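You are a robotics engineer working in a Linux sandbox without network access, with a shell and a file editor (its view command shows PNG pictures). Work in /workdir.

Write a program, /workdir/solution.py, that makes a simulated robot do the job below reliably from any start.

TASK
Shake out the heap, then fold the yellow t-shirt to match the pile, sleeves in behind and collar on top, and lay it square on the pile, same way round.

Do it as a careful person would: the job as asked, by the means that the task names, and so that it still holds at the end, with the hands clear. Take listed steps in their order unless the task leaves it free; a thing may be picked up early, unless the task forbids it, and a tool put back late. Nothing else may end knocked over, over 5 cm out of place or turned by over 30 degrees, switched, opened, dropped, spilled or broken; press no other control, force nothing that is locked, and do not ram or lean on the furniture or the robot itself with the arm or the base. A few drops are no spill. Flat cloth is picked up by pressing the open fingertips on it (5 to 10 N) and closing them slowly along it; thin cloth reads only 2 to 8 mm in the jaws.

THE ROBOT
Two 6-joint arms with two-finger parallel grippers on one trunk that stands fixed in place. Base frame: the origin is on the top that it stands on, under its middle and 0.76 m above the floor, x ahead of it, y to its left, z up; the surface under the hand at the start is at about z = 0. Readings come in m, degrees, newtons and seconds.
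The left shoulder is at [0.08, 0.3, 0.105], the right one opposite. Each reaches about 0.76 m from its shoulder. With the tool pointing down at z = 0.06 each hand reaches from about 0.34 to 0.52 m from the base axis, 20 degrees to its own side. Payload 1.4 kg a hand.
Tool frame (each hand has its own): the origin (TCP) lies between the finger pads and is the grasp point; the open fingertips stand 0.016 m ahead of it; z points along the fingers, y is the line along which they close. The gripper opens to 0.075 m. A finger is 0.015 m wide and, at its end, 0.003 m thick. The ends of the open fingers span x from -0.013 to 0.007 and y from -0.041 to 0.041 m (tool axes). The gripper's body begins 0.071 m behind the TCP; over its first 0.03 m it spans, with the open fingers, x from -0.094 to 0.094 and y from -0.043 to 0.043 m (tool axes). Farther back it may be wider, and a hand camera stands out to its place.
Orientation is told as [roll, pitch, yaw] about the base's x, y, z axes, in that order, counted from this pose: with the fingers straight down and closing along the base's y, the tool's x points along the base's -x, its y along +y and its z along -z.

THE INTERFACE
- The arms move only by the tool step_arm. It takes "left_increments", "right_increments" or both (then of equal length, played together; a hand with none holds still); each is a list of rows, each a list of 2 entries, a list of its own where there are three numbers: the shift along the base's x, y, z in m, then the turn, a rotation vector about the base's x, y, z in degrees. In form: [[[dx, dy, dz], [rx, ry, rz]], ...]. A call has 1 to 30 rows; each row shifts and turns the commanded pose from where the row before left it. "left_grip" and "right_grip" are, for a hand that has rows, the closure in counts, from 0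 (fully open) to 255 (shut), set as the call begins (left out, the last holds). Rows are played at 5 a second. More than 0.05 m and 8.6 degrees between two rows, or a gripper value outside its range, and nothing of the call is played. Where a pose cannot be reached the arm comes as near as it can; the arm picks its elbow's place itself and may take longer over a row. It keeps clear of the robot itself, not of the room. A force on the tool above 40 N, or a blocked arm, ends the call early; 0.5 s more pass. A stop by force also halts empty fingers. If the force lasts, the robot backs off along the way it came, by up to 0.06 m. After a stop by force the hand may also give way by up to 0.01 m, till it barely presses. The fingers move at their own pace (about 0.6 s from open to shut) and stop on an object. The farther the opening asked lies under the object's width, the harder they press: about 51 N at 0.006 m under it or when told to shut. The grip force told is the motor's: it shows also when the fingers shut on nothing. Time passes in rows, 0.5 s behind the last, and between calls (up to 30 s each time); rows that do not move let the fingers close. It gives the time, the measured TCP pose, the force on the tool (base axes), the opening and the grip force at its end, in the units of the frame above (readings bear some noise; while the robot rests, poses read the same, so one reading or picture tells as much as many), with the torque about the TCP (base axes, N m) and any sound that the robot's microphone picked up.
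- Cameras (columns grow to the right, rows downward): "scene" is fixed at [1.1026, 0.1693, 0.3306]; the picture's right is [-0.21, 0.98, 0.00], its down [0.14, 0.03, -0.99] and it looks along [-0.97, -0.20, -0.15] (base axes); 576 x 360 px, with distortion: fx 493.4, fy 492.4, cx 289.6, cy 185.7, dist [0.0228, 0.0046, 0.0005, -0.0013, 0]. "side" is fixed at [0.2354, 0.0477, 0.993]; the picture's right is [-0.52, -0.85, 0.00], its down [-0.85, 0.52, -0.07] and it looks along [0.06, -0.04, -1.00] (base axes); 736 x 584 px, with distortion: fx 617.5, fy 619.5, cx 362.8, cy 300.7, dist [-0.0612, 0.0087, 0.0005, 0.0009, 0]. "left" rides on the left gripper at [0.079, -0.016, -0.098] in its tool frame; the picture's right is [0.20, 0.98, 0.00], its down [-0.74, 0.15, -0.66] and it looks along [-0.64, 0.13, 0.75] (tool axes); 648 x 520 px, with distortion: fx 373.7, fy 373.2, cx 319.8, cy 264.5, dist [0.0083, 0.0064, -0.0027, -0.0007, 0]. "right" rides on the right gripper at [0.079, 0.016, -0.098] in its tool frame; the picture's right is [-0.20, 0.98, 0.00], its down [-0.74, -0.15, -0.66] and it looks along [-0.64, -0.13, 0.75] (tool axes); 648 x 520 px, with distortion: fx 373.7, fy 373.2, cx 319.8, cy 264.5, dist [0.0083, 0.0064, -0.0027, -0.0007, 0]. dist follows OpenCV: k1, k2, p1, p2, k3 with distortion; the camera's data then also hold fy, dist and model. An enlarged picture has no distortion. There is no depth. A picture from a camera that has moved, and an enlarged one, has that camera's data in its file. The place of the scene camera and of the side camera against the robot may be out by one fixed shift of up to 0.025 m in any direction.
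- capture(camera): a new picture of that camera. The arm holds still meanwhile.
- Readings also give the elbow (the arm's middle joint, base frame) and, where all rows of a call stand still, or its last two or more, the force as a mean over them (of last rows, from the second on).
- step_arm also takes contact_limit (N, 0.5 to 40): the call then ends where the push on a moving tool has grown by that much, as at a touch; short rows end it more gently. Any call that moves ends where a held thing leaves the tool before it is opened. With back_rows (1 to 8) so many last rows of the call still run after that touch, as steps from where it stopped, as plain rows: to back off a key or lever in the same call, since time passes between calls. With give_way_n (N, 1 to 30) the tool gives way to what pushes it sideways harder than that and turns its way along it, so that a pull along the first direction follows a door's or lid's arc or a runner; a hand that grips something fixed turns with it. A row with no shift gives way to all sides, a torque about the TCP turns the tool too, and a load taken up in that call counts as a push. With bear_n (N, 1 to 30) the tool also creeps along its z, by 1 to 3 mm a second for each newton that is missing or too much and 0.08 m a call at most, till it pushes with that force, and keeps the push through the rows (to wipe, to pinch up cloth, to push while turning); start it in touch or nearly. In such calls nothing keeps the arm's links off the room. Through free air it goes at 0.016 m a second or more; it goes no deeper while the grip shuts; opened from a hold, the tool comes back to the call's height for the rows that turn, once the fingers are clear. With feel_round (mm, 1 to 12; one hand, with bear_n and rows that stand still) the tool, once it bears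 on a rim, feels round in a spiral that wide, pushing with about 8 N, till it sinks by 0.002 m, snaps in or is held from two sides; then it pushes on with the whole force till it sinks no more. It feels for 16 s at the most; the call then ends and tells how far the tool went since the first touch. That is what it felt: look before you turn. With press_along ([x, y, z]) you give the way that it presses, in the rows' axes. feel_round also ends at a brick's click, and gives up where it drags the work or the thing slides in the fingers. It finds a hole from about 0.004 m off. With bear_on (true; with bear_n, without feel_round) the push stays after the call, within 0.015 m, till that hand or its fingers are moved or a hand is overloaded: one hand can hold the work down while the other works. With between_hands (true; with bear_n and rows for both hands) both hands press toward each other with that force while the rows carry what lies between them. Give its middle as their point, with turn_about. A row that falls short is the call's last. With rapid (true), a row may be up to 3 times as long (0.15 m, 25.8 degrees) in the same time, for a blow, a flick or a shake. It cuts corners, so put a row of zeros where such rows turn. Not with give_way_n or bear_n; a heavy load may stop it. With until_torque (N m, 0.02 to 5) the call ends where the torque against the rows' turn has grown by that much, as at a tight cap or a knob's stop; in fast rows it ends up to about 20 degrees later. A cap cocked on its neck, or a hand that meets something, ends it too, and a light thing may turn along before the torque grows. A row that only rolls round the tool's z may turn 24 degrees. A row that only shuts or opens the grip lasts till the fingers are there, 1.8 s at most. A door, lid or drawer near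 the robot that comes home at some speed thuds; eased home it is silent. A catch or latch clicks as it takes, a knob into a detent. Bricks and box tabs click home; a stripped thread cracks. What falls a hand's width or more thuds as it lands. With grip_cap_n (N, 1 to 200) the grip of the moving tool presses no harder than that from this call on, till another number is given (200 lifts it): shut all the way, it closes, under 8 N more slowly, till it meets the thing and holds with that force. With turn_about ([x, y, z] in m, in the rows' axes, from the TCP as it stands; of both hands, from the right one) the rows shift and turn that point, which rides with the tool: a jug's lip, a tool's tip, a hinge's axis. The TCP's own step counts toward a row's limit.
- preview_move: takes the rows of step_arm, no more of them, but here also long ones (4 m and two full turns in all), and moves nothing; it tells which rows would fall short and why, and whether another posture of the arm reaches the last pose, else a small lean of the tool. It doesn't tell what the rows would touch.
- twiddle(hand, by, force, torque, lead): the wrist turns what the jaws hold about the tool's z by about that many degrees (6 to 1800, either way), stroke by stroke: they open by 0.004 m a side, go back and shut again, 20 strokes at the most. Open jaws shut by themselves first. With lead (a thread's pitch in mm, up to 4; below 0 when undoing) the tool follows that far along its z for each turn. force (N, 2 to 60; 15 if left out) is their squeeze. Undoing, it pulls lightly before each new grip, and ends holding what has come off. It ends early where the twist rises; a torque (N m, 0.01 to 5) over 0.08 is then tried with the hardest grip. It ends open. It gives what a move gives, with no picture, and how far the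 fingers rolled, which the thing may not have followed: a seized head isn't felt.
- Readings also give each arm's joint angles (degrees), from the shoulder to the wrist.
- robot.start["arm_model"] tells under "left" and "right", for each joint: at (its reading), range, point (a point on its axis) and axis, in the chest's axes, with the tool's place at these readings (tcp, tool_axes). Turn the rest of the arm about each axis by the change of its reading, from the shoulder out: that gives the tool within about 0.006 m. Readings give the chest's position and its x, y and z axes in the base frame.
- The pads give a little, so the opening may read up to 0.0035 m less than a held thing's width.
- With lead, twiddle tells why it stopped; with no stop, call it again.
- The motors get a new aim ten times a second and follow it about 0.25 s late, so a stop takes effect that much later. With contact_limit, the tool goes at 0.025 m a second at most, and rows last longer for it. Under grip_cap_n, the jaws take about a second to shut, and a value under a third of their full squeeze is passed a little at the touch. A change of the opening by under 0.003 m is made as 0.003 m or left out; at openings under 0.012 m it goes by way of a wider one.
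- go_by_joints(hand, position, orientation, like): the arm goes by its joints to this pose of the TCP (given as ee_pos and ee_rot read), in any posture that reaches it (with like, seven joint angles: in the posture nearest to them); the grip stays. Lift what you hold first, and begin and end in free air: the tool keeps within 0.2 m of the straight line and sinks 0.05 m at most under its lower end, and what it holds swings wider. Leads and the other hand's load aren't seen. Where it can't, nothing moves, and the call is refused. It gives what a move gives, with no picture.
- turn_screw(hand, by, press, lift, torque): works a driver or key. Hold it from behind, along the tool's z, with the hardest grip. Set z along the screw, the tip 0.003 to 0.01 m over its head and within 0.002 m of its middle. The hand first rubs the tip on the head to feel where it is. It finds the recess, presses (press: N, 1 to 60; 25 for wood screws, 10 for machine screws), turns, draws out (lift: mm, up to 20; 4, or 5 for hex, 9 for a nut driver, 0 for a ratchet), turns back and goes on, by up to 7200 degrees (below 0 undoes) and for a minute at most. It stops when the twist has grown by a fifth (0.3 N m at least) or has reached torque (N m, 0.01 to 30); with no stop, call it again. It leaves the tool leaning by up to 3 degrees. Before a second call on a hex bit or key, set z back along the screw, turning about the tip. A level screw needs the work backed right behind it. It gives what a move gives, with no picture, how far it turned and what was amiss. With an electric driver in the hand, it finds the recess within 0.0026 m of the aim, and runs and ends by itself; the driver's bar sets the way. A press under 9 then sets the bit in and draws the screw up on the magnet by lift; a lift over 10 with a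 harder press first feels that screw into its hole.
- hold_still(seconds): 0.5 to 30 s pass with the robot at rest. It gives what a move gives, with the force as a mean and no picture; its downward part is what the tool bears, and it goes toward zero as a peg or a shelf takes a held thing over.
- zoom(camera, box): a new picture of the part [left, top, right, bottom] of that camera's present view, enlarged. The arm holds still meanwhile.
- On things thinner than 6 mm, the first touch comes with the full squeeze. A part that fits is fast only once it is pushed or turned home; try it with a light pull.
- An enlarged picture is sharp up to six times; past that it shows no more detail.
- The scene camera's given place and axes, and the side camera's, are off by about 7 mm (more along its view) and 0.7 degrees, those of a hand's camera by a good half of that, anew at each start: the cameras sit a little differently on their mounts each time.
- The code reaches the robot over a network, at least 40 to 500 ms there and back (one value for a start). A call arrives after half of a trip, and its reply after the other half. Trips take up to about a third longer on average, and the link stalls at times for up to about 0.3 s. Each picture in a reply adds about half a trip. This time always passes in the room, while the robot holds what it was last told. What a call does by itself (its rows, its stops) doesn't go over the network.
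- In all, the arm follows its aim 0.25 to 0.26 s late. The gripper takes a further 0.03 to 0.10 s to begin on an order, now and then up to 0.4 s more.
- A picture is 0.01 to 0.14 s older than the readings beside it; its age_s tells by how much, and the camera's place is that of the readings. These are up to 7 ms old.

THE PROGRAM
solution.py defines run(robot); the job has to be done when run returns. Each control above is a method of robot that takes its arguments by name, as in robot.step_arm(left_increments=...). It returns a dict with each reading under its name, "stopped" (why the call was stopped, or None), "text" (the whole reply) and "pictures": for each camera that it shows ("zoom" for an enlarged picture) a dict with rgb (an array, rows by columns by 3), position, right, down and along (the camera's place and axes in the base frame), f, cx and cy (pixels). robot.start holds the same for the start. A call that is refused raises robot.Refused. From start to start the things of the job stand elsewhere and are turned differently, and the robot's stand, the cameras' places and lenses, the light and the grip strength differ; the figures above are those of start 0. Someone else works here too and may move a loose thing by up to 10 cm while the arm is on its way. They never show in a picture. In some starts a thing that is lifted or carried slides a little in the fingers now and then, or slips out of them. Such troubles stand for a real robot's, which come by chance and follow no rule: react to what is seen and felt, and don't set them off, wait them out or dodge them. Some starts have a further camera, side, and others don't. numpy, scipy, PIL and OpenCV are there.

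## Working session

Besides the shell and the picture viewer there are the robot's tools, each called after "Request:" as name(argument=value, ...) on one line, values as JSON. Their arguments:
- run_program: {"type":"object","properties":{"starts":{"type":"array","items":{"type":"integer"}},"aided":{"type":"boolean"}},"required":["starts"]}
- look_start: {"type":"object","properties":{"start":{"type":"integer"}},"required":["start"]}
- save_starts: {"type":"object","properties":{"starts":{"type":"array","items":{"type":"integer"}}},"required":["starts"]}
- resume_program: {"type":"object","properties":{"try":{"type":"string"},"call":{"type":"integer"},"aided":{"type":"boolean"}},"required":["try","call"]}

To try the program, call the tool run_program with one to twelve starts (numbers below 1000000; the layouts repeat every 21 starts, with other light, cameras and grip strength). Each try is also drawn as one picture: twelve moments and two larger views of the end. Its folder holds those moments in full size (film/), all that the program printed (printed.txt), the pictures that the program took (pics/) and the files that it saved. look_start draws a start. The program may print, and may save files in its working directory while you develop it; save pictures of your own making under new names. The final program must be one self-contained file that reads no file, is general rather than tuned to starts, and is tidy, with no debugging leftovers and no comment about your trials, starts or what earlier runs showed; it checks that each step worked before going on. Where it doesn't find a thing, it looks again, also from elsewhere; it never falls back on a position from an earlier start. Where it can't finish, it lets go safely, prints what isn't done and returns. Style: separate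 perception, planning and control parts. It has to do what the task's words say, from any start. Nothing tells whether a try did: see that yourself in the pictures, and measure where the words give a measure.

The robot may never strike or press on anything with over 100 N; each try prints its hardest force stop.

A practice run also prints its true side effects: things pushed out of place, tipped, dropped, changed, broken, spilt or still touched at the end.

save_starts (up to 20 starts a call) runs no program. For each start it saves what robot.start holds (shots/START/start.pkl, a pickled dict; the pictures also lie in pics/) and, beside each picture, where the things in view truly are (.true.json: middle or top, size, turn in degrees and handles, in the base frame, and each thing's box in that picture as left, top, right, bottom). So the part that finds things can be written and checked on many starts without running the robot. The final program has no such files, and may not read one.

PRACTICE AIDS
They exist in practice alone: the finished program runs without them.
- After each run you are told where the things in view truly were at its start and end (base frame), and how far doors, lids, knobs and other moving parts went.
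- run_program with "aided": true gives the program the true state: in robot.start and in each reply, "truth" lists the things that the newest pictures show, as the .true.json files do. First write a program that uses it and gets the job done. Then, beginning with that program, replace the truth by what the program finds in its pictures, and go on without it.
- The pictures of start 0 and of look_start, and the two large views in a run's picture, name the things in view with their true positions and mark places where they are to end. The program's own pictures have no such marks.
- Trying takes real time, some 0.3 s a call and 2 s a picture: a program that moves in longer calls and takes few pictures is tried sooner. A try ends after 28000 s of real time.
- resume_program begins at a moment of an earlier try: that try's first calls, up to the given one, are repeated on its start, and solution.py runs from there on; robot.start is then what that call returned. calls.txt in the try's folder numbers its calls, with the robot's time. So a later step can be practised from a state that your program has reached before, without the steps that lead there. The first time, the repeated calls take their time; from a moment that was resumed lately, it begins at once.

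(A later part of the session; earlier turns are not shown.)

```bash
cd /workdir/dev; cat src/e_job.py; cat src/d_control.py
```

```text
# ======================================================================================
# The job
# ======================================================================================

SPREAD_TRIES, FOLD_TRIES, LAY_TRIES = 10, 1, 3


def facing(places, turned_over):
    """Two places of an edge, left and right as one looks into the cloth, in the order for the left hand
    and the right one: so that the shirt is turned over or not, or as they are nearest if that is None."""
    if turned_over is None:
        turned_over = places[0][1] < places[1][1]
    return places[::-1] if turned_over else places


class Job:
    def __init__(self, robot):
        self.arms = Arms(robot)
        self.eyes = Eyes(robot, self.arms)
        self.room = self.eyes.room
        self.scene = None
        self.looked_again = False

    def perform(self, move):
        """Carries out a move and looks at what came of it; False if the cloth was not taken."""
        taken = self.handle(move)
        if taken:
            ends = np.mean([path[RELEASE, :2] for path in move.paths.values()], 0)
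            self.eyes.shirt_place = (self.eyes.shirt_place + ends) / 2
        self.scene = self.eyes.look(move.z if taken else self.scene.z)
        return taken

    def handle(self, move):
        arms, hands = self.arms, list(move.paths)
        if not arms.hover(move.paths, move.opening):
            return False
        seen = self.eyes.offsets(self.scene, {hand: path[GRIP, :2] for hand, path in move.paths.items()})
        self.looked_again = len(seen) < len(hands) and not self.looked_again
        if self.looked_again:
            return False
        offsets = {hand: seen.get(hand, np.zeros(2)) for hand in hands}
        grips = {hand: path[GRIP] + way(offsets[hand], 0, 0) for hand, path in move.paths.items()}
        if not arms.pinch(grips):
            missed = {hand: grips[hand] + way(0.008 * inward_at(self.scene, move.paths[hand][GRIP, :2]), 0, 0)
                      for hand in hands if not arms.holding([hand])}
            arms.play({hand: [pose_of(raised(grip, 0.03))] for hand, grip in missed.items()}, move.opening, pause=2)
            arms.pinch(missed)
        if not arms.holding(hands):
            arms.release({hand: path[GRIP::-1] for hand, path in move.paths.items()}, move.opening)
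            return False
        paths = {}
        for hand, path in move.paths.items():
            sag = np.clip(arms.pose(hand).tip[2] - grips[hand][2] - 0.006, -0.005, 0.01)
            paths[hand] = path[GRIP + 1:RELEASE + 1] + move.rides * way(offsets[hand], sag, 0)
        if move.aloft != GO_ON:
            heights = paths[hands[0]][:, 2]
            top = np.flatnonzero(heights > heights.max() - 0.001)[-1] + 1
            if arms.carry({hand: path[:top] for hand, path in paths.items()}) and move.aloft == SHAKE:
                arms.shake(hands)
            paths = {hand: path[top:] for hand, path in paths.items()}
        arms.carry(paths)
        arms.release({hand: path[RELEASE:] for hand, path in move.paths.items()}, move.opening)
        return True

    def spreading_moves(self, collar, history):
        """The moves that may get the shirt flatter, most promising first, each with its name."""
        scene, room = self.scene, self.room
        collar_shows = collar.merit > COLLAR_SHOWS
        back_up = collar.front < FRONT_SHOWS if collar_shows else None
        edges = find_edges(scene, collar) if history and scene.area > 0.075 else []
        if history[-1:] == ["draw"]:
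            yield "ends", plan_shake(scene, room, end_edges(scene, room))
        if edges and edges[0].merit > HEM_SHOWS and history[-3:] != ["hem"] * 3:
            yield "hem", plan_shake(scene, room, facing(edges[0].ends, back_up), by_hem=True)
            if back_up:
                for flank in flank_edges(scene, collar):
                    yield "flank", plan_shake(scene, room, facing(flank, None), by_hem=True)
        if history and collar_shows and "shoulders" not in history[-2:]:
            yield "shoulders", plan_shake(scene, room, facing(shoulder_edges(scene, collar), None))
        if "edge" not in history[-2:]:
            for edge in edges[:2]:
                yield "edge", plan_shake(scene, room, facing(edge.ends, None), by_hem=True)
        yield "draw", plan_draw(scene, room, vec(-4, 5 if history[-1] == "draw" else -5) if history else vec(0, 0))

    def shake_out(self):
        """Gets the shirt flat on the table, front up."""
        history = []
        for _ in range(SPREAD_TRIES):
            collar = find_collar(self.scene)
            if history and collar.merit > COLLAR_SHOWS and collar.front > FRONT_SHOWS:
                laid = find_laid(self.scene, collar)
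                if laid and laid.whole > 0.94 and laid.length > 0.375:
                    return laid
            name, move = next(((name, move) for name, move in self.spreading_moves(collar, history) if move), (None, None))
            if move is None:
                break
            if self.perform(move):
                history.append(name)
        raise Unfinished("the t-shirt would not lie flat")

    def tuck_sides(self, laid):
        """Folds both sides behind the body. Gives the strip as it then lies, or None if that goes wrong."""
        for _ in range(5):
            sides = [side for side in (1, -1) if laid.wide[side] > 0.025]
            if not sides:
                return laid
            plan = plan_tuck(self.scene, self.room, laid, sides)
            if plan is None:
                return None
            self.perform(plan[0])
            collar = find_collar(self.scene, plan[1])
            laid = find_laid(self.scene, collar) if collar.merit > COLLAR_SHOWS else None
            if laid is None:
                return None
        return None

    def halve(self, laid):
        """Folds the strip in half. Gives the direction in which it then lies, or None if that goes wrong."""
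        for _ in range(3):
            move = plan_halve(self.scene, self.room, laid)
            if move is None:
                return None
            if self.perform(move):
                return laid.frame.angle
            laid = find_laid(self.scene, find_collar(self.scene, laid.frame.origin))
            if laid is None:
                return None
        return None

    def stack(self, angle):
        """Gets the folded shirt, which lies in about this direction, square on the pile."""
        pile = None
        for tries_left in range(LAY_TRIES, -1, -1):
            on_pile = self.scene.z > PILE_TOP
            if not on_pile:
                pile = self.eyes.find_pile(self.scene)
            package = find_package(self.scene, angle)
            if package.misfit > 0.012:
                return False
            if on_pile and off_square(package.frame, pile) < 0.015:
                return True
            if not tries_left:
                return False
            goals = [(pile, PILE_TOP)] + [(halfway(self.room, pile), 0)] * (not on_pile)
            for goal, floor in goals:
                move = plan_carry(self.scene, self.room, package, goal, floor)
                if move:
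                    break
            else:
                return False
            shift = self.eyes.shift
            angle = goal.angle if self.perform(move) else package.frame.angle
            pile = Frame(pile.origin + self.eyes.shift - shift, pile.angle)

    def do(self):
        self.scene = self.eyes.look(survey=True)
        for _ in range(FOLD_TRIES):
            strip = self.tuck_sides(self.shake_out())
            angle = strip and self.halve(strip)
            if angle is not None and self.stack(angle):
                return
        raise Unfinished("the t-shirt does not lie neatly on the pile")


def run(robot):
    job = Job(robot)
    try:
        job.do()
    except Unfinished as reason:
        print("Not done:", reason)


# ======================================================================================
# Control
# ======================================================================================

STILL = [[0, 0, 0], [0, 0, 0]]
PINCH_FORCE, PINCH_DEPTH, EMPTY = 6, 0.008, 0.0008
STROKE = (0.03, 0, -0.07)


class Unfinished(Exception):
    """The job cannot be carried on."""


class Arms:
    """Moves the two arms and keeps their latest readings."""

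    def __init__(self, robot):
        self.robot, self.reading = robot, robot.start

    def pose(self, hand):
        rot = Rotation.from_euler("xyz", self.reading[hand + "_ee_rot"], degrees=True).as_matrix() @ DOWN
        return Pose(np.array(self.reading[hand + "_ee_pos"]) + rot @ TIP, rot)

    def opening(self, hand):
        return self.reading[hand + "_grip_width"]

    def holding(self, hands):
        return all(self.opening(hand) > EMPTY for hand in hands)

    def step(self, rows, opening=None, **options):
        """Plays rows for one hand or both; False if something stopped them."""
        if opening is not None:
            options.update({hand + "_grip": round(255 * (1 - opening / 0.075)) for hand in rows})
        for first in range(0, len(next(iter(rows.values()))), 30):
            self.reading = self.robot.step_arm(**{hand + "_increments": rows[hand][first:first + 30]
                                                  for hand in rows}, **options)
            if self.reading["stopped"]:
                return False
        return True

    def play(self, paths, opening=None, rapid=False, pause=0):
        """Goes through poses, one row for each unless the step to it is too long for that."""
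        longest, widest = (0.11, 22) if rapid else (0.049, 8.4)
        rows = {hand: [STILL] * pause for hand in paths}
        here = {hand: self.pose(hand) for hand in paths}
        for poses in zip(*paths.values()):
            steps = {}
            for hand, pose in zip(paths, poses):
                steps[hand] = (pose.tip - pose.rot @ TIP - here[hand].tip + here[hand].rot @ TIP,
                               Rotation.from_matrix(pose.rot @ here[hand].rot.T).as_rotvec(degrees=True))
                here[hand] = pose
            count = max(1, *(math.ceil(max(norm(d) / longest, norm(w) / widest)) for d, w in steps.values()))
            for hand, (d, w) in steps.items():
                rows[hand] += [[(d / count).tolist(), (w / count).tolist()]] * count
        return self.step(rows, opening, **({"rapid": True} if rapid else {}))

    def travel(self, goals, opening=None):
        """Goes briskly through free air to each hand's poses in turn, with the joints turning evenly."""
        paths = {hand: [] for hand in goals}
        here = {hand: self.pose(hand) for hand in goals}
        for poses in zip(*goals.values()):
            ends = {hand: (joints_for(hand, *here[hand])[0], joints_for(hand, *pose)[0])
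                    for hand, pose in zip(goals, poses)}
            count = max(math.ceil(max(np.abs(b - a).max() / 15, norm(pose.tip - here[hand].tip) / 0.07))
                        for (hand, (a, b)), pose in zip(ends.items(), poses))
            for (hand, (a, b)), pose in zip(ends.items(), poses):
                lowest = min(here[hand].tip[2], pose.tip[2], 0.13)
                for q in np.linspace(a, b, count + 1)[1:-1]:
                    tip, rot = links(hand, q)[-1]
                    paths[hand].append(leant(hand, at(tip, max(tip[2], lowest)), rot))
                paths[hand].append(pose)
                here[hand] = pose
        return self.play(paths, opening, rapid=True)

    def park(self):
        """Raises both hands, shut, to where their cameras look down on the table."""
        goals = {hand: [links(hand, LOOK_JOINTS[hand])[-1]] for hand in HANDS}
        for _ in range(2):
            away = {hand: poses for hand, poses in goals.items()
                    if norm(self.pose(hand).tip - poses[0].tip) > 0.03 or self.opening(hand) > 0.005}
            if away:
                self.travel(away, 0.0)

    def arrived(self, poses, within):
        return all(norm(self.pose(hand).tip - pose.tip) < within for hand, pose in poses.items())

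    def hover(self, paths, opening):
        """Brings the open fingers over the paths' grips; False if they do not get there."""
        goals = {hand: [leant(hand, *pose_of(w)) for w in path[:GRIP]] for hand, path in paths.items()}
        over = {hand: poses[-1] for hand, poses in goals.items()}
        self.travel(goals, opening)
        if not self.arrived(over, 0.03):
            self.play({hand: [pose] for hand, pose in over.items()})
        return self.arrived(over, 0.03)

    def pinch(self, grips):
        """Presses the fingertips on the cloth and closes them along it; False if a hand is empty then."""
        near = {hand: pose_of(raised(grip, 0.014)) for hand, grip in grips.items()}
        for _ in range(2):
            self.play({hand: [pose] for hand, pose in near.items()})
            if all(norm((self.pose(hand).tip - pose.tip)[:2]) < 0.005 for hand, pose in near.items()):
                break
        self.step({hand: [STILL] * 4 for hand in grips}, bear_n=PINCH_FORCE, press_along=[0, 0, -1])
        self.step({hand: [[[0, 0, -PINCH_DEPTH], [0, 0, 0]]] + [STILL] * 3 for hand in grips}, 0.0)
        return self.holding(grips)

    def carry(self, paths):
        """Carries the cloth through waypoints for as long as either hand has it; False if a hand
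        loses it or does not arrive."""
        paths = {hand: [leant(hand, *pose_of(w)) for w in path] for hand, path in paths.items()}
        for _ in range(3):
            self.play(paths)
            if self.arrived({hand: path[-1] for hand, path in paths.items()}, 0.02):
                return self.holding(paths)
            if not any(self.holding([hand]) for hand in paths):
                break
            gaps = sum(norm([pose.tip for pose in path] - self.pose(hand).tip) for hand, path in paths.items())
            paths = {hand: path[gaps.argmin():] for hand, path in paths.items()}
        return False

    def shake(self, hands):
        stroke = vec(*STROKE)
        rows = [[stroke.tolist(), [0, 0, 0]], STILL, [(-stroke).tolist(), [0, 0, 0]], STILL] * 2
        return self.step({hand: rows for hand in hands}, rapid=True) and self.holding(hands)

    def release(self, ways, bite):
        """Opens the fingers a little and draws them out of the cloth. Each hand's waypoints tell the
        way, as from the first of them."""
        paths = {hand: [leant(hand, self.pose(hand).tip + w[:3] - out[0, :3], attitude(*w[3:])) for w in out[1:]]
                 for hand, out in ways.items()}
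        self.play(paths, max(0.026, 0.7 * bite), pause=3)
        for _ in range(2):
            if not self.arrived({hand: path[-1] for hand, path in paths.items()}, 0.04):
                self.play(paths)


class Eyes:
    """Takes the pictures and keeps what they have taught about the room and the fixed camera."""

    def __init__(self, robot, arms):
        self.robot, self.arms = robot, arms
        self.fixed = ["side"] if "side" in robot.start["pictures"] else []
        self.shift = np.zeros(2)
        self.shirt_place = vec(0.3, 0)
        self.room = Room()

    def view(self, camera):
        picture = self.robot.capture(camera=camera)["pictures"][camera]
        bodies = []
        for hand in HANDS:
            bodies += finger_bodies(self.arms.pose(hand), self.arms.opening(hand))
            if hand != camera:
                bodies += arm_bodies(hand, self.arms.pose(hand))
        return View(camera, picture, bodies, self.shift if camera == "side" else (0, 0))

    def look(self, z=CLOTH_Z, survey=False):
        """The table as it is now, with the hands out of the way, for cloth at this height."""
        self.arms.park()
        views = [self.view(camera) for camera in self.fixed]
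        scene = Scene(views, self.shirt_place, z)
        if survey or not scene.whole():
            views = views + [self.view(hand) for hand in HANDS]
            if not survey:
                align(views, self.shirt_place, z)
            wider = Scene(views, self.shirt_place, z)
            if z < PILE_TOP:
                self.room.learn(wider)
            scene = scene if scene.whole() else wider
        if scene.shirt is None:
            raise Unfinished("the yellow t-shirt is not to be seen")
        if z < PILE_TOP:
            self.room.learn(scene)
        self.shirt_place = scene.centre
        return scene

    def find_pile(self, scene):
        """The frame of the pile's top shirt, from a hand's camera over it if the scene does not show it well."""
        pile = find_pile(scene) if len(scene.views) == len(self.fixed) else None
        for attempt in range(3):
            if pile is not None and pile.sure and pile.seen > 0.7 and pile.misfit < 0.005:
                return pile.frame
            target = self.room.pile_place() if pile is None else pile.frame.world(FOLDED_MIDDLE)
            if target is None:
                target = Frame((0.1, 0), (40, -40, 0)[attempt]).world((0.45, 0))
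            poses = {hand: viewpoint(hand, at(target, PILE_TOP)) for hand in HANDS}
            hand = min(HANDS, key=lambda hand: poses[hand][1])
            self.arms.park()
            self.arms.travel({hand: [poses[hand][0]]}, 0.075)
            views = [self.view(hand)]
            self.arms.step({hand: [STILL] * 3}, 0.0)
            pile = find_pile(Scene(views + [self.view(hand)], self.shirt_place))
        raise Unfinished("the pile is not to be seen")

    def offsets(self, scene, places):
        """Where each hovering hand's camera finds the cloth, from where the scene has it. A hand is left
        out if the cloth there does not look as it did."""
        offsets = {}
        for hand, place in places.items():
            sag = np.interp(norm(place - BASE[hand]), (0.4, 0.6), (0.002, 0.009))
            offset, misfit = offset_seen(scene, self.view(hand), place, sag)
            if misfit < 0.007 and norm(offset) < 0.048:
                offsets[hand] = offset
        if len(offsets) == len(places) and scene.views[0].name == "side":
            self.shift = self.shift + 0.4 * np.clip(np.mean(list(offsets.values()), 0), -0.02, 0.02)
        return offsets
```

```bash
cd /workdir/dev; cat src/a_geometry.py; cat src/z_hooks.py; cat exps/r.py; cat build.py
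```

```text
"""Shake out a heaped t-shirt, fold it like those on the pile and lay it on the pile.

The parts, in order: geometry, the arms' model, perception, planning, control and the job.
Lengths are in metres and angles in degrees, in the base frame unless told otherwise.
"""
import itertools
import math
from collections import namedtuple

import cv2
import numpy as np
from scipy import ndimage, optimize
from scipy.spatial.transform import Rotation


# ======================================================================================
# Geometry
# ======================================================================================

def vec(*values):
    return np.array(values, float)


def unit(angle):
    return vec(math.cos(math.radians(angle)), math.sin(math.radians(angle)))


def angle_of(v):
    return math.degrees(math.atan2(v[1], v[0]))


def wrap(angle):
    return (angle + 180.0) % 360.0 - 180.0


def at(xy, z):
    return vec(xy[0], xy[1], z)


def norm(v):
    return np.linalg.norm(v, axis=-1)


def about(axis, angle):
    """Rotation matrices about x, y or z (0, 1, 2), one for each angle."""
    a = np.radians(np.asarray(angle, float))
    i, j = (axis + 1) % 3, (axis + 2) % 3
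    m = np.zeros(a.shape + (3, 3))
    m[..., axis, axis] = 1
    m[..., i, i] = m[..., j, j] = np.cos(a)
    m[..., j, i] = np.sin(a)
    m[..., i, j] = -np.sin(a)
    return m


def resample(points, step):
    """Evenly spaced points along a polyline."""
    points = np.asarray(points, float)
    run_length = np.r_[0, np.cumsum(norm(np.diff(points, axis=0)))]
    s = np.linspace(0, run_length[-1], max(2, int(run_length[-1] / step) + 1))
    return np.stack([np.interp(s, run_length, c) for c in points.T], -1)


class Frame:
    """A place and a direction on the table: u runs along the direction, t to its left."""

    def __init__(self, origin, angle):
        self.origin, self.angle = np.asarray(origin, float), float(angle)
        self.axes = np.stack([unit(angle), unit(angle + 90)])

    def world(self, ut):
        return self.origin + np.asarray(ut, float) @ self.axes

    def local(self, xy):
        return (np.asarray(xy, float) - self.origin) @ self.axes.T

    def ahead(self, u):
        return Frame(self.world((u, 0)), self.angle)


# ======================================================================================
# The arms' model
# ======================================================================================

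HANDS = ("left", "right")
SIDE = {"left": 1, "right": -1}
BASE = {hand: vec(0.06, 0.3 * SIDE[hand]) for hand in HANDS}
POST = vec(-0.04, 0)
DOWN = np.diag([-1.0, 1.0, -1.0])
TIP = vec(-0.003, 0, 0.016)                 # the fingertips, from the TCP (tool axes)
CAMERA, CAMERA_SLANT = vec(0.082, 0, -0.114), 40     # from the fingertips; its lean toward them
WRIST_TO_TIP = vec(0.041, 0, 0.1823)
SHOULDER, UPPER_ARM, FOREARM, WRIST_LINK, ELBOW_BEND = (0.02, 0.105), 0.264, 0.2522, 0.074, 13.75
FULL_REACH = 0.71
JOINT_LIMITS = np.array([[-140, 140], [-80, 118], [24, 170], [-88, 88], [-88, 88], [-118, 118]])
LOOK_JOINTS = {"left": vec(34, -16, 92, 82, -53, -112), "right": vec(-34, -16, 92, 82, 53, 112)}

# Balls (x, y, z, radius) that stand for the upper arm, the forearm, the wrist and the gripper.
ARM_BALLS = (
    [(-0.15, 0, 0, 0.036), (-0.1, 0, 0, 0.036), (-0.05, 0, 0, 0.036), (0, 0.038, 0, 0.038), (0, -0.038, 0, 0.038)],
    [(-0.2, 0.035, 0.04, 0.03), (-0.2, -0.035, 0.04, 0.03), (-0.155, 0, 0.04, 0.034), (-0.11, 0, 0.038, 0.036),
     (-0.06, 0, 0.012, 0.032), (-0.005, 0.035, 0, 0.022), (-0.005, -0.035, 0, 0.022)],
    [(-0.025, 0, 0.076, 0.026), (0.015, 0, 0.09, 0.019), (0, 0, 0.035, 0.024)],
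    [(-0.041, 0, -0.158, 0.025), (-0.041, 0, -0.117, 0.025), (-0.1, 0, -0.104, 0.015), (-0.01, 0.042, -0.092, 0.013),
     (-0.01, -0.042, -0.092, 0.013), (-0.045, 0.022, -0.048, 0.01), (-0.045, -0.022, -0.048, 0.01),
     (0, 0.02, -0.01, 0.012), (0, -0.02, -0.01, 0.012), (0.04, 0, -0.11, 0.012), (0.086, 0, -0.117, 0.02)])
BALL_RADII = np.array([ball[3] for part in ARM_BALLS for ball in part])

Pose = namedtuple("Pose", "tip rot")


def attitude(heading, tilt=0.0, roll=0.0):
    """The tool's axes. The fingers close across the heading; tilt leans them along it."""
    return about(2, heading) @ about(1, -np.asarray(tilt)) @ about(0, roll) @ DOWN


def bearing(hand, point):
    return angle_of(point[:2] - BASE[hand])


def joints_for(hand, tip, rot):
    """Joint angles for one pose or an array of them, and how far they are from their limits."""
    wrist = tip - rot @ WRIST_TO_TIP
    dx, dy = wrist[..., 0] - BASE[hand][0], wrist[..., 1] - BASE[hand][1]
    swing, radius = np.degrees(np.arctan2(dy, dx)), np.hypot(dx, dy)
    local = about(2, -swing) @ rot
    yaw = np.degrees(np.arcsin(np.clip(local[..., 1, 2], -1, 1)))
    pitch = np.arctan2(-local[..., 2, 2], local[..., 0, 2])
    rest = about(2, -yaw) @ about(1, -np.degrees(pitch)) @ local
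    roll = np.degrees(np.arctan2(rest[..., 2, 1], rest[..., 1, 1]))
    out = radius - WRIST_LINK * np.cos(pitch) - SHOULDER[0]
    up = wrist[..., 2] + WRIST_LINK * np.sin(pitch) - SHOULDER[1]
    cosine = (out ** 2 + up ** 2 - UPPER_ARM ** 2 - FOREARM ** 2) / (2 * UPPER_ARM * FOREARM)
    bend = np.arccos(np.clip(cosine, -1, 1))
    shoulder = np.degrees(np.arctan2(out, up)
                          - np.arctan2(FOREARM * np.sin(bend), UPPER_ARM + FOREARM * np.cos(bend)))
    elbow = np.degrees(bend) + ELBOW_BEND
    q = np.stack([swing, shoulder, elbow, np.degrees(pitch) + 90 - shoulder - elbow, yaw, roll], -1)
    margin = np.minimum(q - JOINT_LIMITS[:, 0], JOINT_LIMITS[:, 1] - q).min(-1)
    margin = np.where(cosine > 1, -15 - 50 * (cosine - 1), margin)
    return q, np.where(radius < 0.07, -99.0, margin)


def links(hand, q):
    """The places and axes of the elbow's, the forearm's and the wrist's far ends, and the tool's pose."""
    swing, shoulder, elbow, flex, yaw, roll = np.moveaxis(q, -1, 0)
    place = at(BASE[hand], 0) + about(2, swing) @ vec(SHOULDER[0], 0, SHOULDER[1])
    frames = []
    for length, pitch in ((UPPER_ARM, shoulder - 90), (FOREARM, shoulder + elbow - ELBOW_BEND - 90),
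                          (WRIST_LINK, shoulder + elbow + flex - 90)):
        axes = about(2, swing) @ about(1, pitch)
        place = place + length * axes[..., 0]
        frames.append(Pose(place, axes))
    rot = axes @ about(2, yaw) @ about(0, roll) @ about(1, 90)
    return frames + [Pose(place + rot @ WRIST_TO_TIP, rot)]


def balls(hand, tip, rot):
    """The middles of the balls that stand for an arm, in the order of BALL_RADII."""
    frames = links(hand, joints_for(hand, tip, rot)[0])[:3] + [Pose(tip, rot)]
    return np.concatenate([place[..., None, :] + np.array(part)[:, :3] @ np.swapaxes(axes, -1, -2)
                           for (place, axes), part in zip(frames, ARM_BALLS)], -2)


def clearance(left, right):
    """The gap between the two arms, from their balls."""
    gaps = norm(left[..., :, None, :] - right[..., None, :, :]) - BALL_RADII[:, None] - BALL_RADII
    return gaps.min((-1, -2))


def from_foot(hand, point):
    return np.hypot(norm(point[..., :2] - BASE[hand]), np.maximum(point[..., 2] - 0.09, 0))


def strain(hand, tip, rot, floor=0.0):
    """Zero for a pose that is well in reach, with the gripper's body clear of the arm's own foot,
    of the post between the arms and of what lies under it; else how far the pose is from that."""
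    camera = tip + rot @ CAMERA
    body = tip + rot @ vec(-0.02, 0, -0.12)
    lowest = tip[..., 2] - 0.087 * rot[..., 2, 2] - 0.094 * np.abs(rot[..., 2, 0]) - 0.043 * np.abs(rot[..., 2, 1])
    intrusion = np.maximum.reduce([0.125 - from_foot(hand, camera), 0.16 - from_foot(hand, body),
                                   0.085 - norm(camera[..., :2] - POST),
                                   0.13 - norm(body[..., :2] - POST),
                                   floor + 0.004 - lowest])
    return np.maximum(4 - joints_for(hand, tip, rot)[1], 0) + 300 * np.maximum(intrusion, 0)


def leant(hand, tip, rot):
    """The pose, with the tool leant toward or away from the arm's foot by as little as it needs."""
    if joints_for(hand, tip, rot)[1] >= 4:
        return Pose(tip, rot)
    b = bearing(hand, tip)
    leans = np.arange(-40, 141.0)
    rots = about(2, b) @ about(1, -leans) @ about(2, -b) @ rot
    return Pose(tip, rots[(np.minimum(joints_for(hand, tip, rots)[1], 4) - 0.01 * np.abs(leans)).argmax()])


def highest(hand, place, wished):
    """The wished height, or as much of it as the arm reaches over that place."""
    out = norm(place - BASE[hand]) - SHOULDER[0]
    return min(wished, SHOULDER[1] + math.sqrt(max(FULL_REACH ** 2 - (out + 0.02) ** 2, 0.0)))


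def finger_bodies(pose, opening):
    """Points whose convex hulls hold the two fingers and the front of the gripper."""
    sections = ((0.0185, (-0.013, 0.009), 0.005), (-0.05, (-0.022, 0.019), 0.021), (-0.07, (-0.025, 0.021), 0.024))
    parts = [[(x, side * (opening / 2 + y), z) for z, xs, wide in sections for x in xs for y in (-0.002, wide)]
             for side in (1, -1)]
    parts.append([(x, y, z) for x in (-0.02, 0.024) for y in (-0.047, 0.047) for z in (-0.069, -0.085)])
    return [pose.tip + (np.array(part) - TIP) @ pose.rot.T for part in parts]


def arm_bodies(hand, pose):
    """Points whose convex hulls hold an arm's links, its gripper and its camera."""
    elbow, flex, wrist, _ = (link.tip for link in links(hand, joints_for(hand, *pose)[0]))
    shoulder = at(BASE[hand], SHOULDER[1])
    palm, camera = (pose.tip + pose.rot @ p for p in (vec(0, 0, -0.1), CAMERA))
    ball = np.array([d for d in np.ndindex(3, 3, 3) if d != (1, 1, 1)]) - 1.0
    ball /= norm(ball)[:, None]
    rods = ((shoulder, elbow, 0.06), (elbow, flex, 0.06), (flex, wrist, 0.06), (wrist, palm, 0.065),
            (palm, camera, 0.03))
    return [np.vstack([start + radius * ball, end + radius * ball]) for start, end, radius in rods]


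# ---- development hooks (not part of the final program)
import builtins, time as _time, os as _os, pickle as _pickle, traceback as _tb
def print(*a,**k):
    with open('log.txt','a') as f: builtins.print(*a,file=f)
def _r(x,n=3):
    if isinstance(x,Frame): return (_r(x.origin),round(wrap(x.angle),1))
    if isinstance(x,np.ndarray): return np.round(x,n).tolist()
    if isinstance(x,dict): return {k:_r(v,n) for k,v in x.items()}
    if isinstance(x,(tuple,list)): return [_r(v,n) for v in x]
    if isinstance(x,(float,np.floating)): return round(float(x),4)
    return x
class _Spy:
    def __init__(s,robot): s.r=robot; s.start=robot.start; s.Refused=robot.Refused; s.n=0; s.t0=_time.time(); s.truth={}; s.t=0
    def __getattr__(s,k): return getattr(s.r,k)
    def capture(s,camera):
        r=s.r.capture(camera=camera); s.n+=1
        for t in r.get('truth') or []: s.truth[t['name']]=t
        print('[%d] pic %s'%(s.n,camera)); return r
    def step_arm(s,**k):
        l=s.r.step_arm(**k); s.n+=1; s.t=l['time_s']
        names=[f.name for f in _tb.extract_stack()]; tag=[n for n in names if n in('park','hover','pinch','carry','shake','release','peer','stroke','push')]
        o='[%d] %-7s t=%.1f w=%.0f'%(s.n,tag[-1] if tag else '',l['time_s'],_time.time()-s.t0)
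        for h in HANDS:
            if h+'_increments' in k:
                R=Rotation.from_euler('xyz',l[h+'_ee_rot'],degrees=True).as_matrix()@DOWN
                o+=' |%s%d %s %s F%s g%s'%(h[0],len(k[h+'_increments']),_r(np.array(l[h+'_ee_pos'])+R@TIP),[round(v) for v in l[h+'_ee_rot']],[round(v) for v in l[h+'_wrist_force']],l[h+'_grip_width'])
        extra=[x for x in l['text'].split('\n') if x and not x.startswith(('time_s','left_','right_','chest','left joints','right joints','stops so far'))]
        print(o.replace(', ',','),('## '+str(extra)[:400]) if extra else '',('STOPPED '+str(l['stopped'])) if l['stopped'] else ''); return l
def _watch(name,show):
    f=globals()[name]
    def g(*a,**k):
        r=f(*a,**k); print('   ',name,str(show(r,a)).replace(', ',',')); return r
    globals()[name]=g
def _mv(name):
    f=globals()[name]
    def g(*a,**k):
        t=_time.process_time(); r=f(*a,**k); m=r if r is None or isinstance(r,Move) else r[0]
        print(('    MOVE' if m else '    none'),name[5:]+('-hem' if k.get('by_hem') else ''),'  cpu %.1f'%(_time.process_time()-t),m and str({h[0]:_r(p[[GRIP,RELEASE]],2) for h,p in m.paths.items()}).replace(', ',','))
        return r
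    globals()[name]=g
for _n in list(globals()):
    if _n.startswith("plan_") and _n!='plan_pair': _mv(_n)
    elif _n.startswith('find_') and _n not in('find_folded','find_edges') or _n in('offset_seen','roomiest','pile_stands','off_square'): _watch(_n,lambda r,a:_r(r))
_watch('find_edges',lambda r,a:_r(r[:2]))
_watch('suited',lambda r,a:(list(r[0]),_r(r[1])))
_look=Eyes.look
def _look2(self,*a,**k):
    sc=_look(self,*a,**k); spy=self.robot; y=spy.truth.get('yellow t-shirt')
    print('    LOOK %d views %d area %.4f centre %s shift %s'%(spy.n,len(sc.views),sc.area,_r(sc.centre),_r(self.shift)), y and 'TRUTH c %s top %s open %s neck %s own %s'%(y['centre'],y['top_z'],y['lies_open'],y['neck'],y['own_corners']))
    im=np.zeros(MAP_SHAPE+(3,),np.uint8); best=np.zeros(MAP_SHAPE)
    for v in sc.views:
        m=np.where(v.laid(v.labels,sc.z)==UNSEEN,0,v.steepness()+(v.name=='side')); b=m>best
        im[b]=v.laid(v.rgb,sc.z,True)[b]; best[b]=m[b]
    cv2.imwrite('map_%03d.png'%spy.n,im[...,::-1]); np.savez_compressed('lab_%03d.npz'%spy.n,labels=sc.labels,z=sc.z,room=self.room.labels)
    if spy.t>MAX_T: raise Unfinished('dev time limit')
    return sc
Eyes.look=_look2
_rel=Arms.release
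def _rel2(self,hands,*a):
    spy=self.robot
    if PRE_SIDE and 'side' in spy.start['pictures']:
        v=View('side',spy.capture('side')['pictures']['side']); cv2.imwrite('pre_%03d.png'%spy.n,v.laid(v.rgb,CLOTH_Z,True)[...,::-1])
    if PRE_SCENE: spy.capture('scene')
    return _rel(self,hands,*a)
Arms.release=_rel2
_shk=Arms.shake
def _shk2(self,hands):
    r=_shk(self,hands)
    if PRE_SCENE: self.robot.capture('scene')
    return r
Arms.shake=_shk2
_cry=Arms.carry
def _cry2(self,paths):
    r=_cry(self,paths)
    if PRE_SCENE and 0.13<next(iter(paths.values()))[-1][2]<0.3:
        self.robot.capture('scene'); y=self.robot.truth.get('yellow t-shirt'); print('    ALOFT',y and (y['own_corners'],y['neck']))
    return r
Arms.carry=_cry2
PRE_SCENE=True; PRE_SIDE=False
MAX_T=205
_run=run
def run(robot):
    robot.start.setdefault('pictures',{})
    key='scene' in robot.start['pictures'] and str(robot.start['left_ee_pos'])+str(robot.start['right_ee_pos'])+str(np.round(robot.start['pictures']['scene']['position'],4).tolist())
    v=VARIANTS.get(key,{}); globals().update(v); print('variant',v,_os.getcwd())
    spy=_Spy(robot)
    try: _run(spy)
    except Exception: print(_tb.format_exc())
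    for cam in ('scene',): spy.capture(cam)
    print('END',_r({k:{a:b for a,b in t.items() if a!='box'} for k,t in spy.truth.items() if 'shirt' in k}))
def begin(robot,z=CLOTH_Z,shift=(0,0)):
    job=Job(robot); job.eyes.shift=vec(*shift); job.scene=job.eyes.look(z,survey=True); return job
def _run(robot):
    global LAY_TRIES
    LAY_TRIES=1
    job=begin(robot,STRIP_Z,shift=(0.002,0.007))
    laid=find_laid(job.scene,find_collar(job.scene))
    job.stack(job.halve(laid))
"""build.py [variants.py] [exps/x.py]: dev build with hooks; build.py final: clean build"""
import sys,glob,numpy as np
from common import load
src=''.join(open(f).read() for f in sorted(glob.glob('/workdir/dev/src/[a-e]_*.py')))
if sys.argv[1:]!=['final']:
    V={}; extra=''
    for a in sys.argv[1:]:
        if a.startswith('exps/'): extra+=open(a).read(); continue
        g={}; exec(open(a).read(),g)
        for s,v in g['V'].items():
            st=load(s); V[str(st['left_ee_pos'])+str(st['right_ee_pos'])+str(np.round(st['pictures']['scene']['position'],4).tolist())]=v
        assert len(V)==len(g['V'])
    src+=open('/workdir/dev/src/z_hooks.py').read()+'VARIANTS=%r\n'%V+extra
open('/workdir/solution.py','w').write(src)
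```

```bash
cd /workdir/dev; cat src/b_perception.py | head -330
```

```text
# ======================================================================================
# Perception
# ======================================================================================

CELL = 0.002                                # the maps' grid; rows run along x, columns along y
MAP_ORIGIN, MAP_SHAPE = vec(-0.1, -0.7), (540, 700)
CLOTH_Z, STRIP_Z, FOLDED_Z = 0.004, 0.009, 0.013     # how high the cloth's edges lie, fold by fold

# Half the shirt's outline: u from the collar's tips toward the hem, t from the middle.
TOP_EDGE = [(0.015, 0), (0.012, 0.035), (0.0, 0.054), (0.010, 0.064), (0.037, 0.137)]
SLEEVE = [(0.037, 0.137), (0.066, 0.195), (0.102, 0.252), (0.188, 0.207), (0.185, 0.168)]
BODY = [(0.185, 0.168), (0.45, 0.153), (0.45, 0)]
SHIRT_LENGTH, HEM_HALF = BODY[1]
FOLDED = TOP_EDGE[:4] + [(0.022, 0.093), (0.213, 0.083), (0.222, 0.074), (0.223, 0)]
FOLDED_LENGTH, PILE_TOP = 0.223, 0.042
FOLDED_MIDDLE = vec(FOLDED_LENGTH / 2, 0)

STRIP_HALF = 0.085, 0.083                   # at the collar and at the hem

COLLAR_SHOWS, FRONT_SHOWS, HEM_SHOWS = 2.65, 0.052, 1.4
PILE_BERTH = 0.035

UNSEEN, OTHER, TABLE, SHIRT, PILE_BLUE, PILE_GREEN = range(6)


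def mirrored(half):
    """Both halves of an outline that begins or ends on the middle line."""
    half = np.array(half, float)
    return np.vstack([half[::-1] * (1, -1), half])


SHIRT_OUTLINE = resample(mirrored(TOP_EDGE + SLEEVE[1:] + BODY[1:]), 0.006)
FOLDED_OUTLINE = resample(mirrored(FOLDED), 0.006)


def cell_of(xy):
    return (np.asarray(xy) - MAP_ORIGIN) / CELL


def place_of(cells):
    return np.asarray(cells) * CELL + MAP_ORIGIN


MAP_PLACES = place_of(np.moveaxis(np.indices(MAP_SHAPE), 0, -1)).astype(np.float32)


def sample(grid, xy):
    """A map's values at these places."""
    cells = np.moveaxis(cell_of(xy), -1, 0)
    return ndimage.map_coordinates(grid, cells, order=1, mode="nearest", output=np.float32)


def disc(radius):
    return cv2.getStructuringElement(cv2.MORPH_ELLIPSE, (2 * radius + 1,) * 2)


def grown(mask, radius):
    return cv2.dilate(mask.astype(np.uint8), disc(radius)) > 0


def opened(mask, radius):
    return cv2.morphologyEx(mask.astype(np.uint8), cv2.MORPH_OPEN, disc(radius)) > 0


def closed(mask, radius):
    return cv2.morphologyEx(mask.astype(np.uint8), cv2.MORPH_CLOSE, disc(radius)) > 0


def depth_in(mask):
    """The distance from a mask's border in cells: positive inside, negative outside."""
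    inside = cv2.distanceTransform(mask.astype(np.uint8), cv2.DIST_L2, 5)
    outside = cv2.distanceTransform((~mask).astype(np.uint8), cv2.DIST_L2, 5)
    return np.clip(np.where(mask, inside - 0.5, 0.5 - outside), -1e3, 1e3)


def border_of(mask):
    """The outer border of a mask's largest patch, as (row, column), in order."""
    contours = cv2.findContours(mask.astype(np.uint8), cv2.RETR_EXTERNAL, cv2.CHAIN_APPROX_NONE)[0]
    return max(contours, key=cv2.contourArea)[:, 0, ::-1].astype(float)


def classify(rgb):
    """What each pixel shows, by its colour against the grey of the table."""
    log = np.log(cv2.GaussianBlur(rgb, (0, 0), 0.7).astype(np.float32) + 6)
    red, yellow, light = log[..., 0] - log[..., 1], log[..., 1] - log[..., 2], log[..., 1]
    grey = (np.abs(red) < 0.15) & (yellow > -0.22) & (yellow < 0.12) & (light > math.log(95))
    if grey.mean() > 0.03:
        red, yellow = red - np.median(red[grey]), yellow - np.median(yellow[grey])
    labels = np.full(light.shape, OTHER, np.uint8)
    labels[(np.abs(red) < 0.09) & (red + yellow < 0.13) & (yellow > -0.14)] = TABLE
    labels[(red < -0.2) & (yellow < -0.1)] = PILE_BLUE
    labels[(red < -0.17) & (yellow > 0.05)] = PILE_GREEN
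    labels[(yellow > 0.58) & (red > 0.02) & (red < 0.5) & (yellow > 1.9 * red)] = SHIRT
    return labels


class View:
    """One picture, with the geometry that lays it on the table."""

    def __init__(self, name, picture, bodies=(), shift=(0, 0)):
        self.name, self.rgb = name, picture["rgb"]
        self.position = np.asarray(picture["position"], float)
        self.axes = np.array([picture[k] for k in ("right", "down", "along")], float)
        self.focal = vec(picture["f"], picture.get("fy") or picture["f"])
        self.centre = vec(picture["cx"], picture["cy"])
        dist = picture.get("dist")
        self.dist = np.zeros(5) if dist is None else np.asarray(dist, float)
        self.labels = classify(self.rgb)
        for body in bodies:
            self._hide(body)
        self.position = self.position + at(shift, 0)

    def _hide(self, body):
        """Marks what a part of the robot may cover as unseen, unless it is plainly cloth."""
        body = body[(body - self.position) @ self.axes[2] > 0.02]
        if len(body) > 2:
            cover = np.zeros(self.labels.shape, np.uint8)
            cv2.fillConvexPoly(cover, cv2.convexHull(self.pixels(body).astype(np.int32)), 1)
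            self.labels[(cover > 0) & (self.labels < SHIRT)] = UNSEEN

    def camera(self, change=None):
        """The camera's place and axes after a small turn (degrees) and shift."""
        if change is None:
            return self.position, self.axes
        turn = Rotation.from_rotvec(change[:3], degrees=True).as_matrix()
        return self.position + change[3:], self.axes @ turn.T

    def pixels(self, points, change=None):
        position, axes = self.camera(change)
        d = (points - position) @ axes.T
        depth = np.maximum(d[..., 2], 1e-3)
        x, y = np.clip(d[..., 0] / depth, -3, 3), np.clip(d[..., 1] / depth, -3, 3)
        k1, k2, p1, p2, _ = self.dist
        r2 = x * x + y * y
        scale = 1 + k1 * r2 + k2 * r2 * r2
        return np.stack([x * scale + 2 * p1 * x * y + p2 * (r2 + 2 * x * x),
                         y * scale + 2 * p2 * x * y + p1 * (r2 + 2 * y * y)], -1) * self.focal + self.centre

    def rays(self, pixels):
        matrix = np.array([[self.focal[0], 0, self.centre[0]], [0, self.focal[1], self.centre[1]], [0, 0, 1]])
        flat = cv2.undistortPoints(np.asarray(pixels, float).reshape(-1, 1, 2), matrix, self.dist)[:, 0]
        return np.c_[flat, np.ones(len(flat))]

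    def ground(self, rays, z, change=None):
        position, axes = self.camera(change)
        d = rays @ axes
        return position + d * ((z - position[2]) / np.minimum(d[:, 2], -0.05))[:, None]

    def laid(self, image, z, smooth=False):
        """An image of this picture's size, laid on the map at this height."""
        step = 10
        coarse = place_of(np.moveaxis(np.indices(np.array(MAP_SHAPE) // step), 0, -1) * step + (step - 1) / 2)
        uv = self.pixels(np.dstack([coarse, np.full(coarse.shape[:2], z)])).astype(np.float32)
        uv = cv2.resize(uv, MAP_SHAPE[::-1], interpolation=cv2.INTER_LINEAR)
        return cv2.remap(image, uv[..., 0], uv[..., 1], cv2.INTER_LINEAR if smooth else cv2.INTER_NEAREST)

    def steepness(self):
        """For each cell of the map, the sine of the angle under which the camera sees it."""
        return self.position[2] / np.hypot(norm(MAP_PLACES - self.position[:2]), self.position[2])


def patch_near(mask, place, least_area):
    """The patch of a mask that lies nearest to a place, or None."""
    count, index, stats, centres = cv2.connectedComponentsWithStats(opened(mask, 1).astype(np.uint8))
    large = [k for k in range(1, count) if stats[k, cv2.CC_STAT_AREA] * CELL ** 2 >= least_area]
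    if not large:
        return None
    return index == min(large, key=lambda k: norm(place_of(centres[k, ::-1]) - place))


def shirt_in(labels, place):
    """The shirt's silhouette on a map of labels: the yellow patch near the place, holes filled."""
    patch = patch_near(closed(labels == SHIRT, 2), place, 0.006)
    if patch is None or norm(MAP_PLACES[patch].mean(0) - place) > 0.42:
        return None
    return ndimage.binary_fill_holes(patch)


def align(views, place, z):
    """Corrects the hand cameras' poses so that all views agree on the shirt's outline."""
    marks = []
    for view in views:
        labels = view.laid(view.labels, z)
        shirt = shirt_in(labels, place)
        if shirt is None:
            continue
        known = ~grown(labels == UNSEEN, 3)
        border = border_of(shirt).astype(int)
        border = border[known[tuple(border.T)]][::4]
        if len(border) > 15:
            rays = view.rays(view.pixels(np.c_[place_of(border), np.full(len(border), z)]))
            marks.append((view, rays, depth_in(shirt) * CELL, known.astype(np.float32)))
    loose = [view for view, *_ in marks if view.name in HANDS]
    if len(marks) < 2:
        return
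    spread = vec(2.5, 2.5, 2.5, 0.006, 0.006, 0.006)

    def misfit(x, scale):
        change = {view: x[6 * k:6 * k + 6] * spread for k, view in enumerate(loose)}
        terms = [x]
        for view, rays, _, _ in marks:
            points = view.ground(rays, z, change.get(view))
            for other, _, depth, known in marks:
                if other is not view:
                    position, axes = other.camera(change.get(other))
                    seen_at = other.ground((points - position) @ axes.T, z)[:, :2]
                    gap = (sample(depth, seen_at) - CELL / 2) / scale
                    terms.append(np.arctan(gap) * sample(known, seen_at))
        return np.concatenate(terms)

    x = np.zeros(6 * len(loose))
    for scale in (0.02, 0.005):
        x = optimize.least_squares(misfit, x + 1e-3, args=(scale,), max_nfev=10,
                                   jac=lambda x, scale: slopes(misfit, x, scale)).x
    for k, view in enumerate(loose):
        view.position, view.axes = view.camera(x[6 * k:6 * k + 6] * spread)


def slopes(function, x, *args):
    here = function(x, *args)
    return np.stack([(function(x + 0.02 * e, *args) - here) / 0.02 for e in np.eye(len(x))], -1)


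class Scene:
    """The views of one moment, merged into a map of the table."""

    def __init__(self, views, place, z=CLOTH_Z):
        self.views, self.z = views, z
        self.labels, self.light = self.merged(z)
        self.shirt = shirt_in(self.labels, place)
        if self.shirt is not None:
            self.depth = depth_in(self.shirt) * CELL
            self.points = MAP_PLACES[self.shirt].astype(float)
            self.centre, self.area = self.points.mean(0), len(self.points) * CELL ** 2
            self.border = place_of(border_of(self.shirt))
            self.seen = sample(grown(self.labels == UNSEEN, 3), self.border) < 0.5

    def merged(self, z):
        """Labels and brightness at this height, each cell from the view that sees it best."""
        labels, light = np.zeros(MAP_SHAPE, np.uint8), np.zeros(MAP_SHAPE, np.float32)
        best = np.zeros(MAP_SHAPE)
        for view in self.views:
            own = view.laid(view.labels, z)
            merit = np.where(own == UNSEEN, 0, view.steepness() + (view.name == "side"))
            better = merit > best
            labels[better], best[better] = own[better], merit[better]
            light[better] = view.laid(view.rgb.mean(2).astype(np.float32), z, smooth=True)[better]
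        return labels, light

    def whole(self):
        return self.shirt is not None and self.seen.mean() > 0.985


def smooth_border(scene):
    """The silhouette's border in even steps of one cell."""
    border = ndimage.gaussian_filter1d(scene.border, 1.0, axis=0, mode="wrap")
    return resample(np.vstack([border, border[:1]]), CELL)[:-1]


Corner = namedtuple("Corner", "merit place inward edges")


def corners_of(scene, reach=0.028):
    """The silhouette's sharp corners, best first: (merit, place, inward direction, its two edges)."""
    border, n = smooth_border(scene), int(reach / CELL)
    back, ahead = np.roll(border, n, 0) - border, np.roll(border, -n, 0) - border
    cosine = (back * ahead).sum(1) / (norm(back) * norm(ahead) + 1e-9)
    crooked = np.zeros(len(border))
    for sign, chord in ((1, back), (-1, ahead)):
        for k in range(3, n - 1, 2):
            d = np.roll(border, sign * k, 0) - border
            off = np.abs(d[:, 0] * chord[:, 1] - d[:, 1] * chord[:, 0]) / (norm(chord) + 1e-9)
            crooked = np.maximum(crooked, off)
    convex = sample(scene.depth, border + (back + ahead) / 3) > 0
    seen = sample(grown(scene.labels == UNSEEN, 4), border) < 0.5
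    merit = np.minimum(cosine, 0.05) - 90 * crooked + 6 * norm(border - scene.centre)
    peaks = (cosine == ndimage.maximum_filter1d(cosine, n, mode="wrap")) & (cosine > -0.7) & convex & seen
    found = []
    for i in np.flatnonzero(peaks):
        edges = back[i] / norm(back[i]), ahead[i] / norm(ahead[i])
        found.append(Corner(merit[i], border[i], angle_of(edges[0] + edges[1]), [angle_of(e) for e in edges]))
    return sorted(found, key=lambda corner: -corner.merit)


Collar = namedtuple("Collar", "frame merit front")


def inward_along(scene, border):
    """For each place of the silhouette's border, the direction into the cloth."""
    onward = np.roll(border, -2, 0) - np.roll(border, 2, 0)
    inward = onward[:, ::-1] * (1, -1) / (norm(onward)[:, None] + 1e-9)
    return inward * np.sign(np.mean(sample(scene.depth, border + 0.006 * inward)))


def find_collar(scene, expected=None):
    """The stretch of the silhouette's border that is most like the collar: a hollow arc between
    two tips, with a seam behind it. Less will do where it is expected."""
    border, shade = smooth_border(scene), shade_of(scene.light, scene.shirt)
    inward = inward_along(scene, border)
    middle = (np.roll(border, 6, 0) + np.roll(border, -6, 0)) / 2
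    pointed = np.clip(((middle - border) * inward).sum(1) / 0.005, 0, 1)
    seams = np.array([sample(shade, border + d * inward) for d in np.arange(0.009, 0.0165, 0.0015)])
    best = (-math.inf, None)
    for length in range(44, 64, 2):
        index = (np.arange(len(border))[:, None] + np.arange(length + 1)) % len(border)
        arcs = border[index] - border[index[:, :1]]
        width = norm(arcs[:, -1])[:, None] + 1e-9
        along = arcs[:, -1] / width
        across = along[:, ::-1] * (1, -1)
        across *= np.sign((across * inward[index[:, length // 2]]).sum(1))[:, None]
        bow = 1 - (2 * np.einsum("npi,ni->np", arcs, along) / width - 1) ** 2
        offset = np.einsum("npi,ni->np", arcs, across)
        hollow = (offset * bow).sum(1) / ((bow * bow).sum(1) + 1e-9)
        rough = (offset - hollow[:, None] * bow).std(1)
        seam = np.percentile(seams[:, index[:, 7:-7]], 35, axis=2).max(0)
        merit = (np.clip(seam / 0.03, -1, 1.3) + np.minimum(hollow / 0.01, 1) - np.maximum(hollow - 0.022, 0) / 0.01
                 + 0.6 * (pointed[index[:, 0]] + pointed[index[:, -1]]) - rough / 0.003)
        if expected is not None:
            merit += np.clip(2 - norm(border[index[:, length // 2]] - expected) / 0.04, 0, 1)
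        i = merit.argmax()
        if merit[i] > best[0]:
            best = (merit[i], Frame(border[index[i, [0, -1]]].mean(0), angle_of(across[i])))
    merit, frame = best
    return Collar(frame, merit, neckline_strength(shade, frame))


# A straight stretch of the border. merit: how like the hem it is; ends: left and right, looking into the cloth.
Edge = namedtuple("Edge", "merit ends")
```

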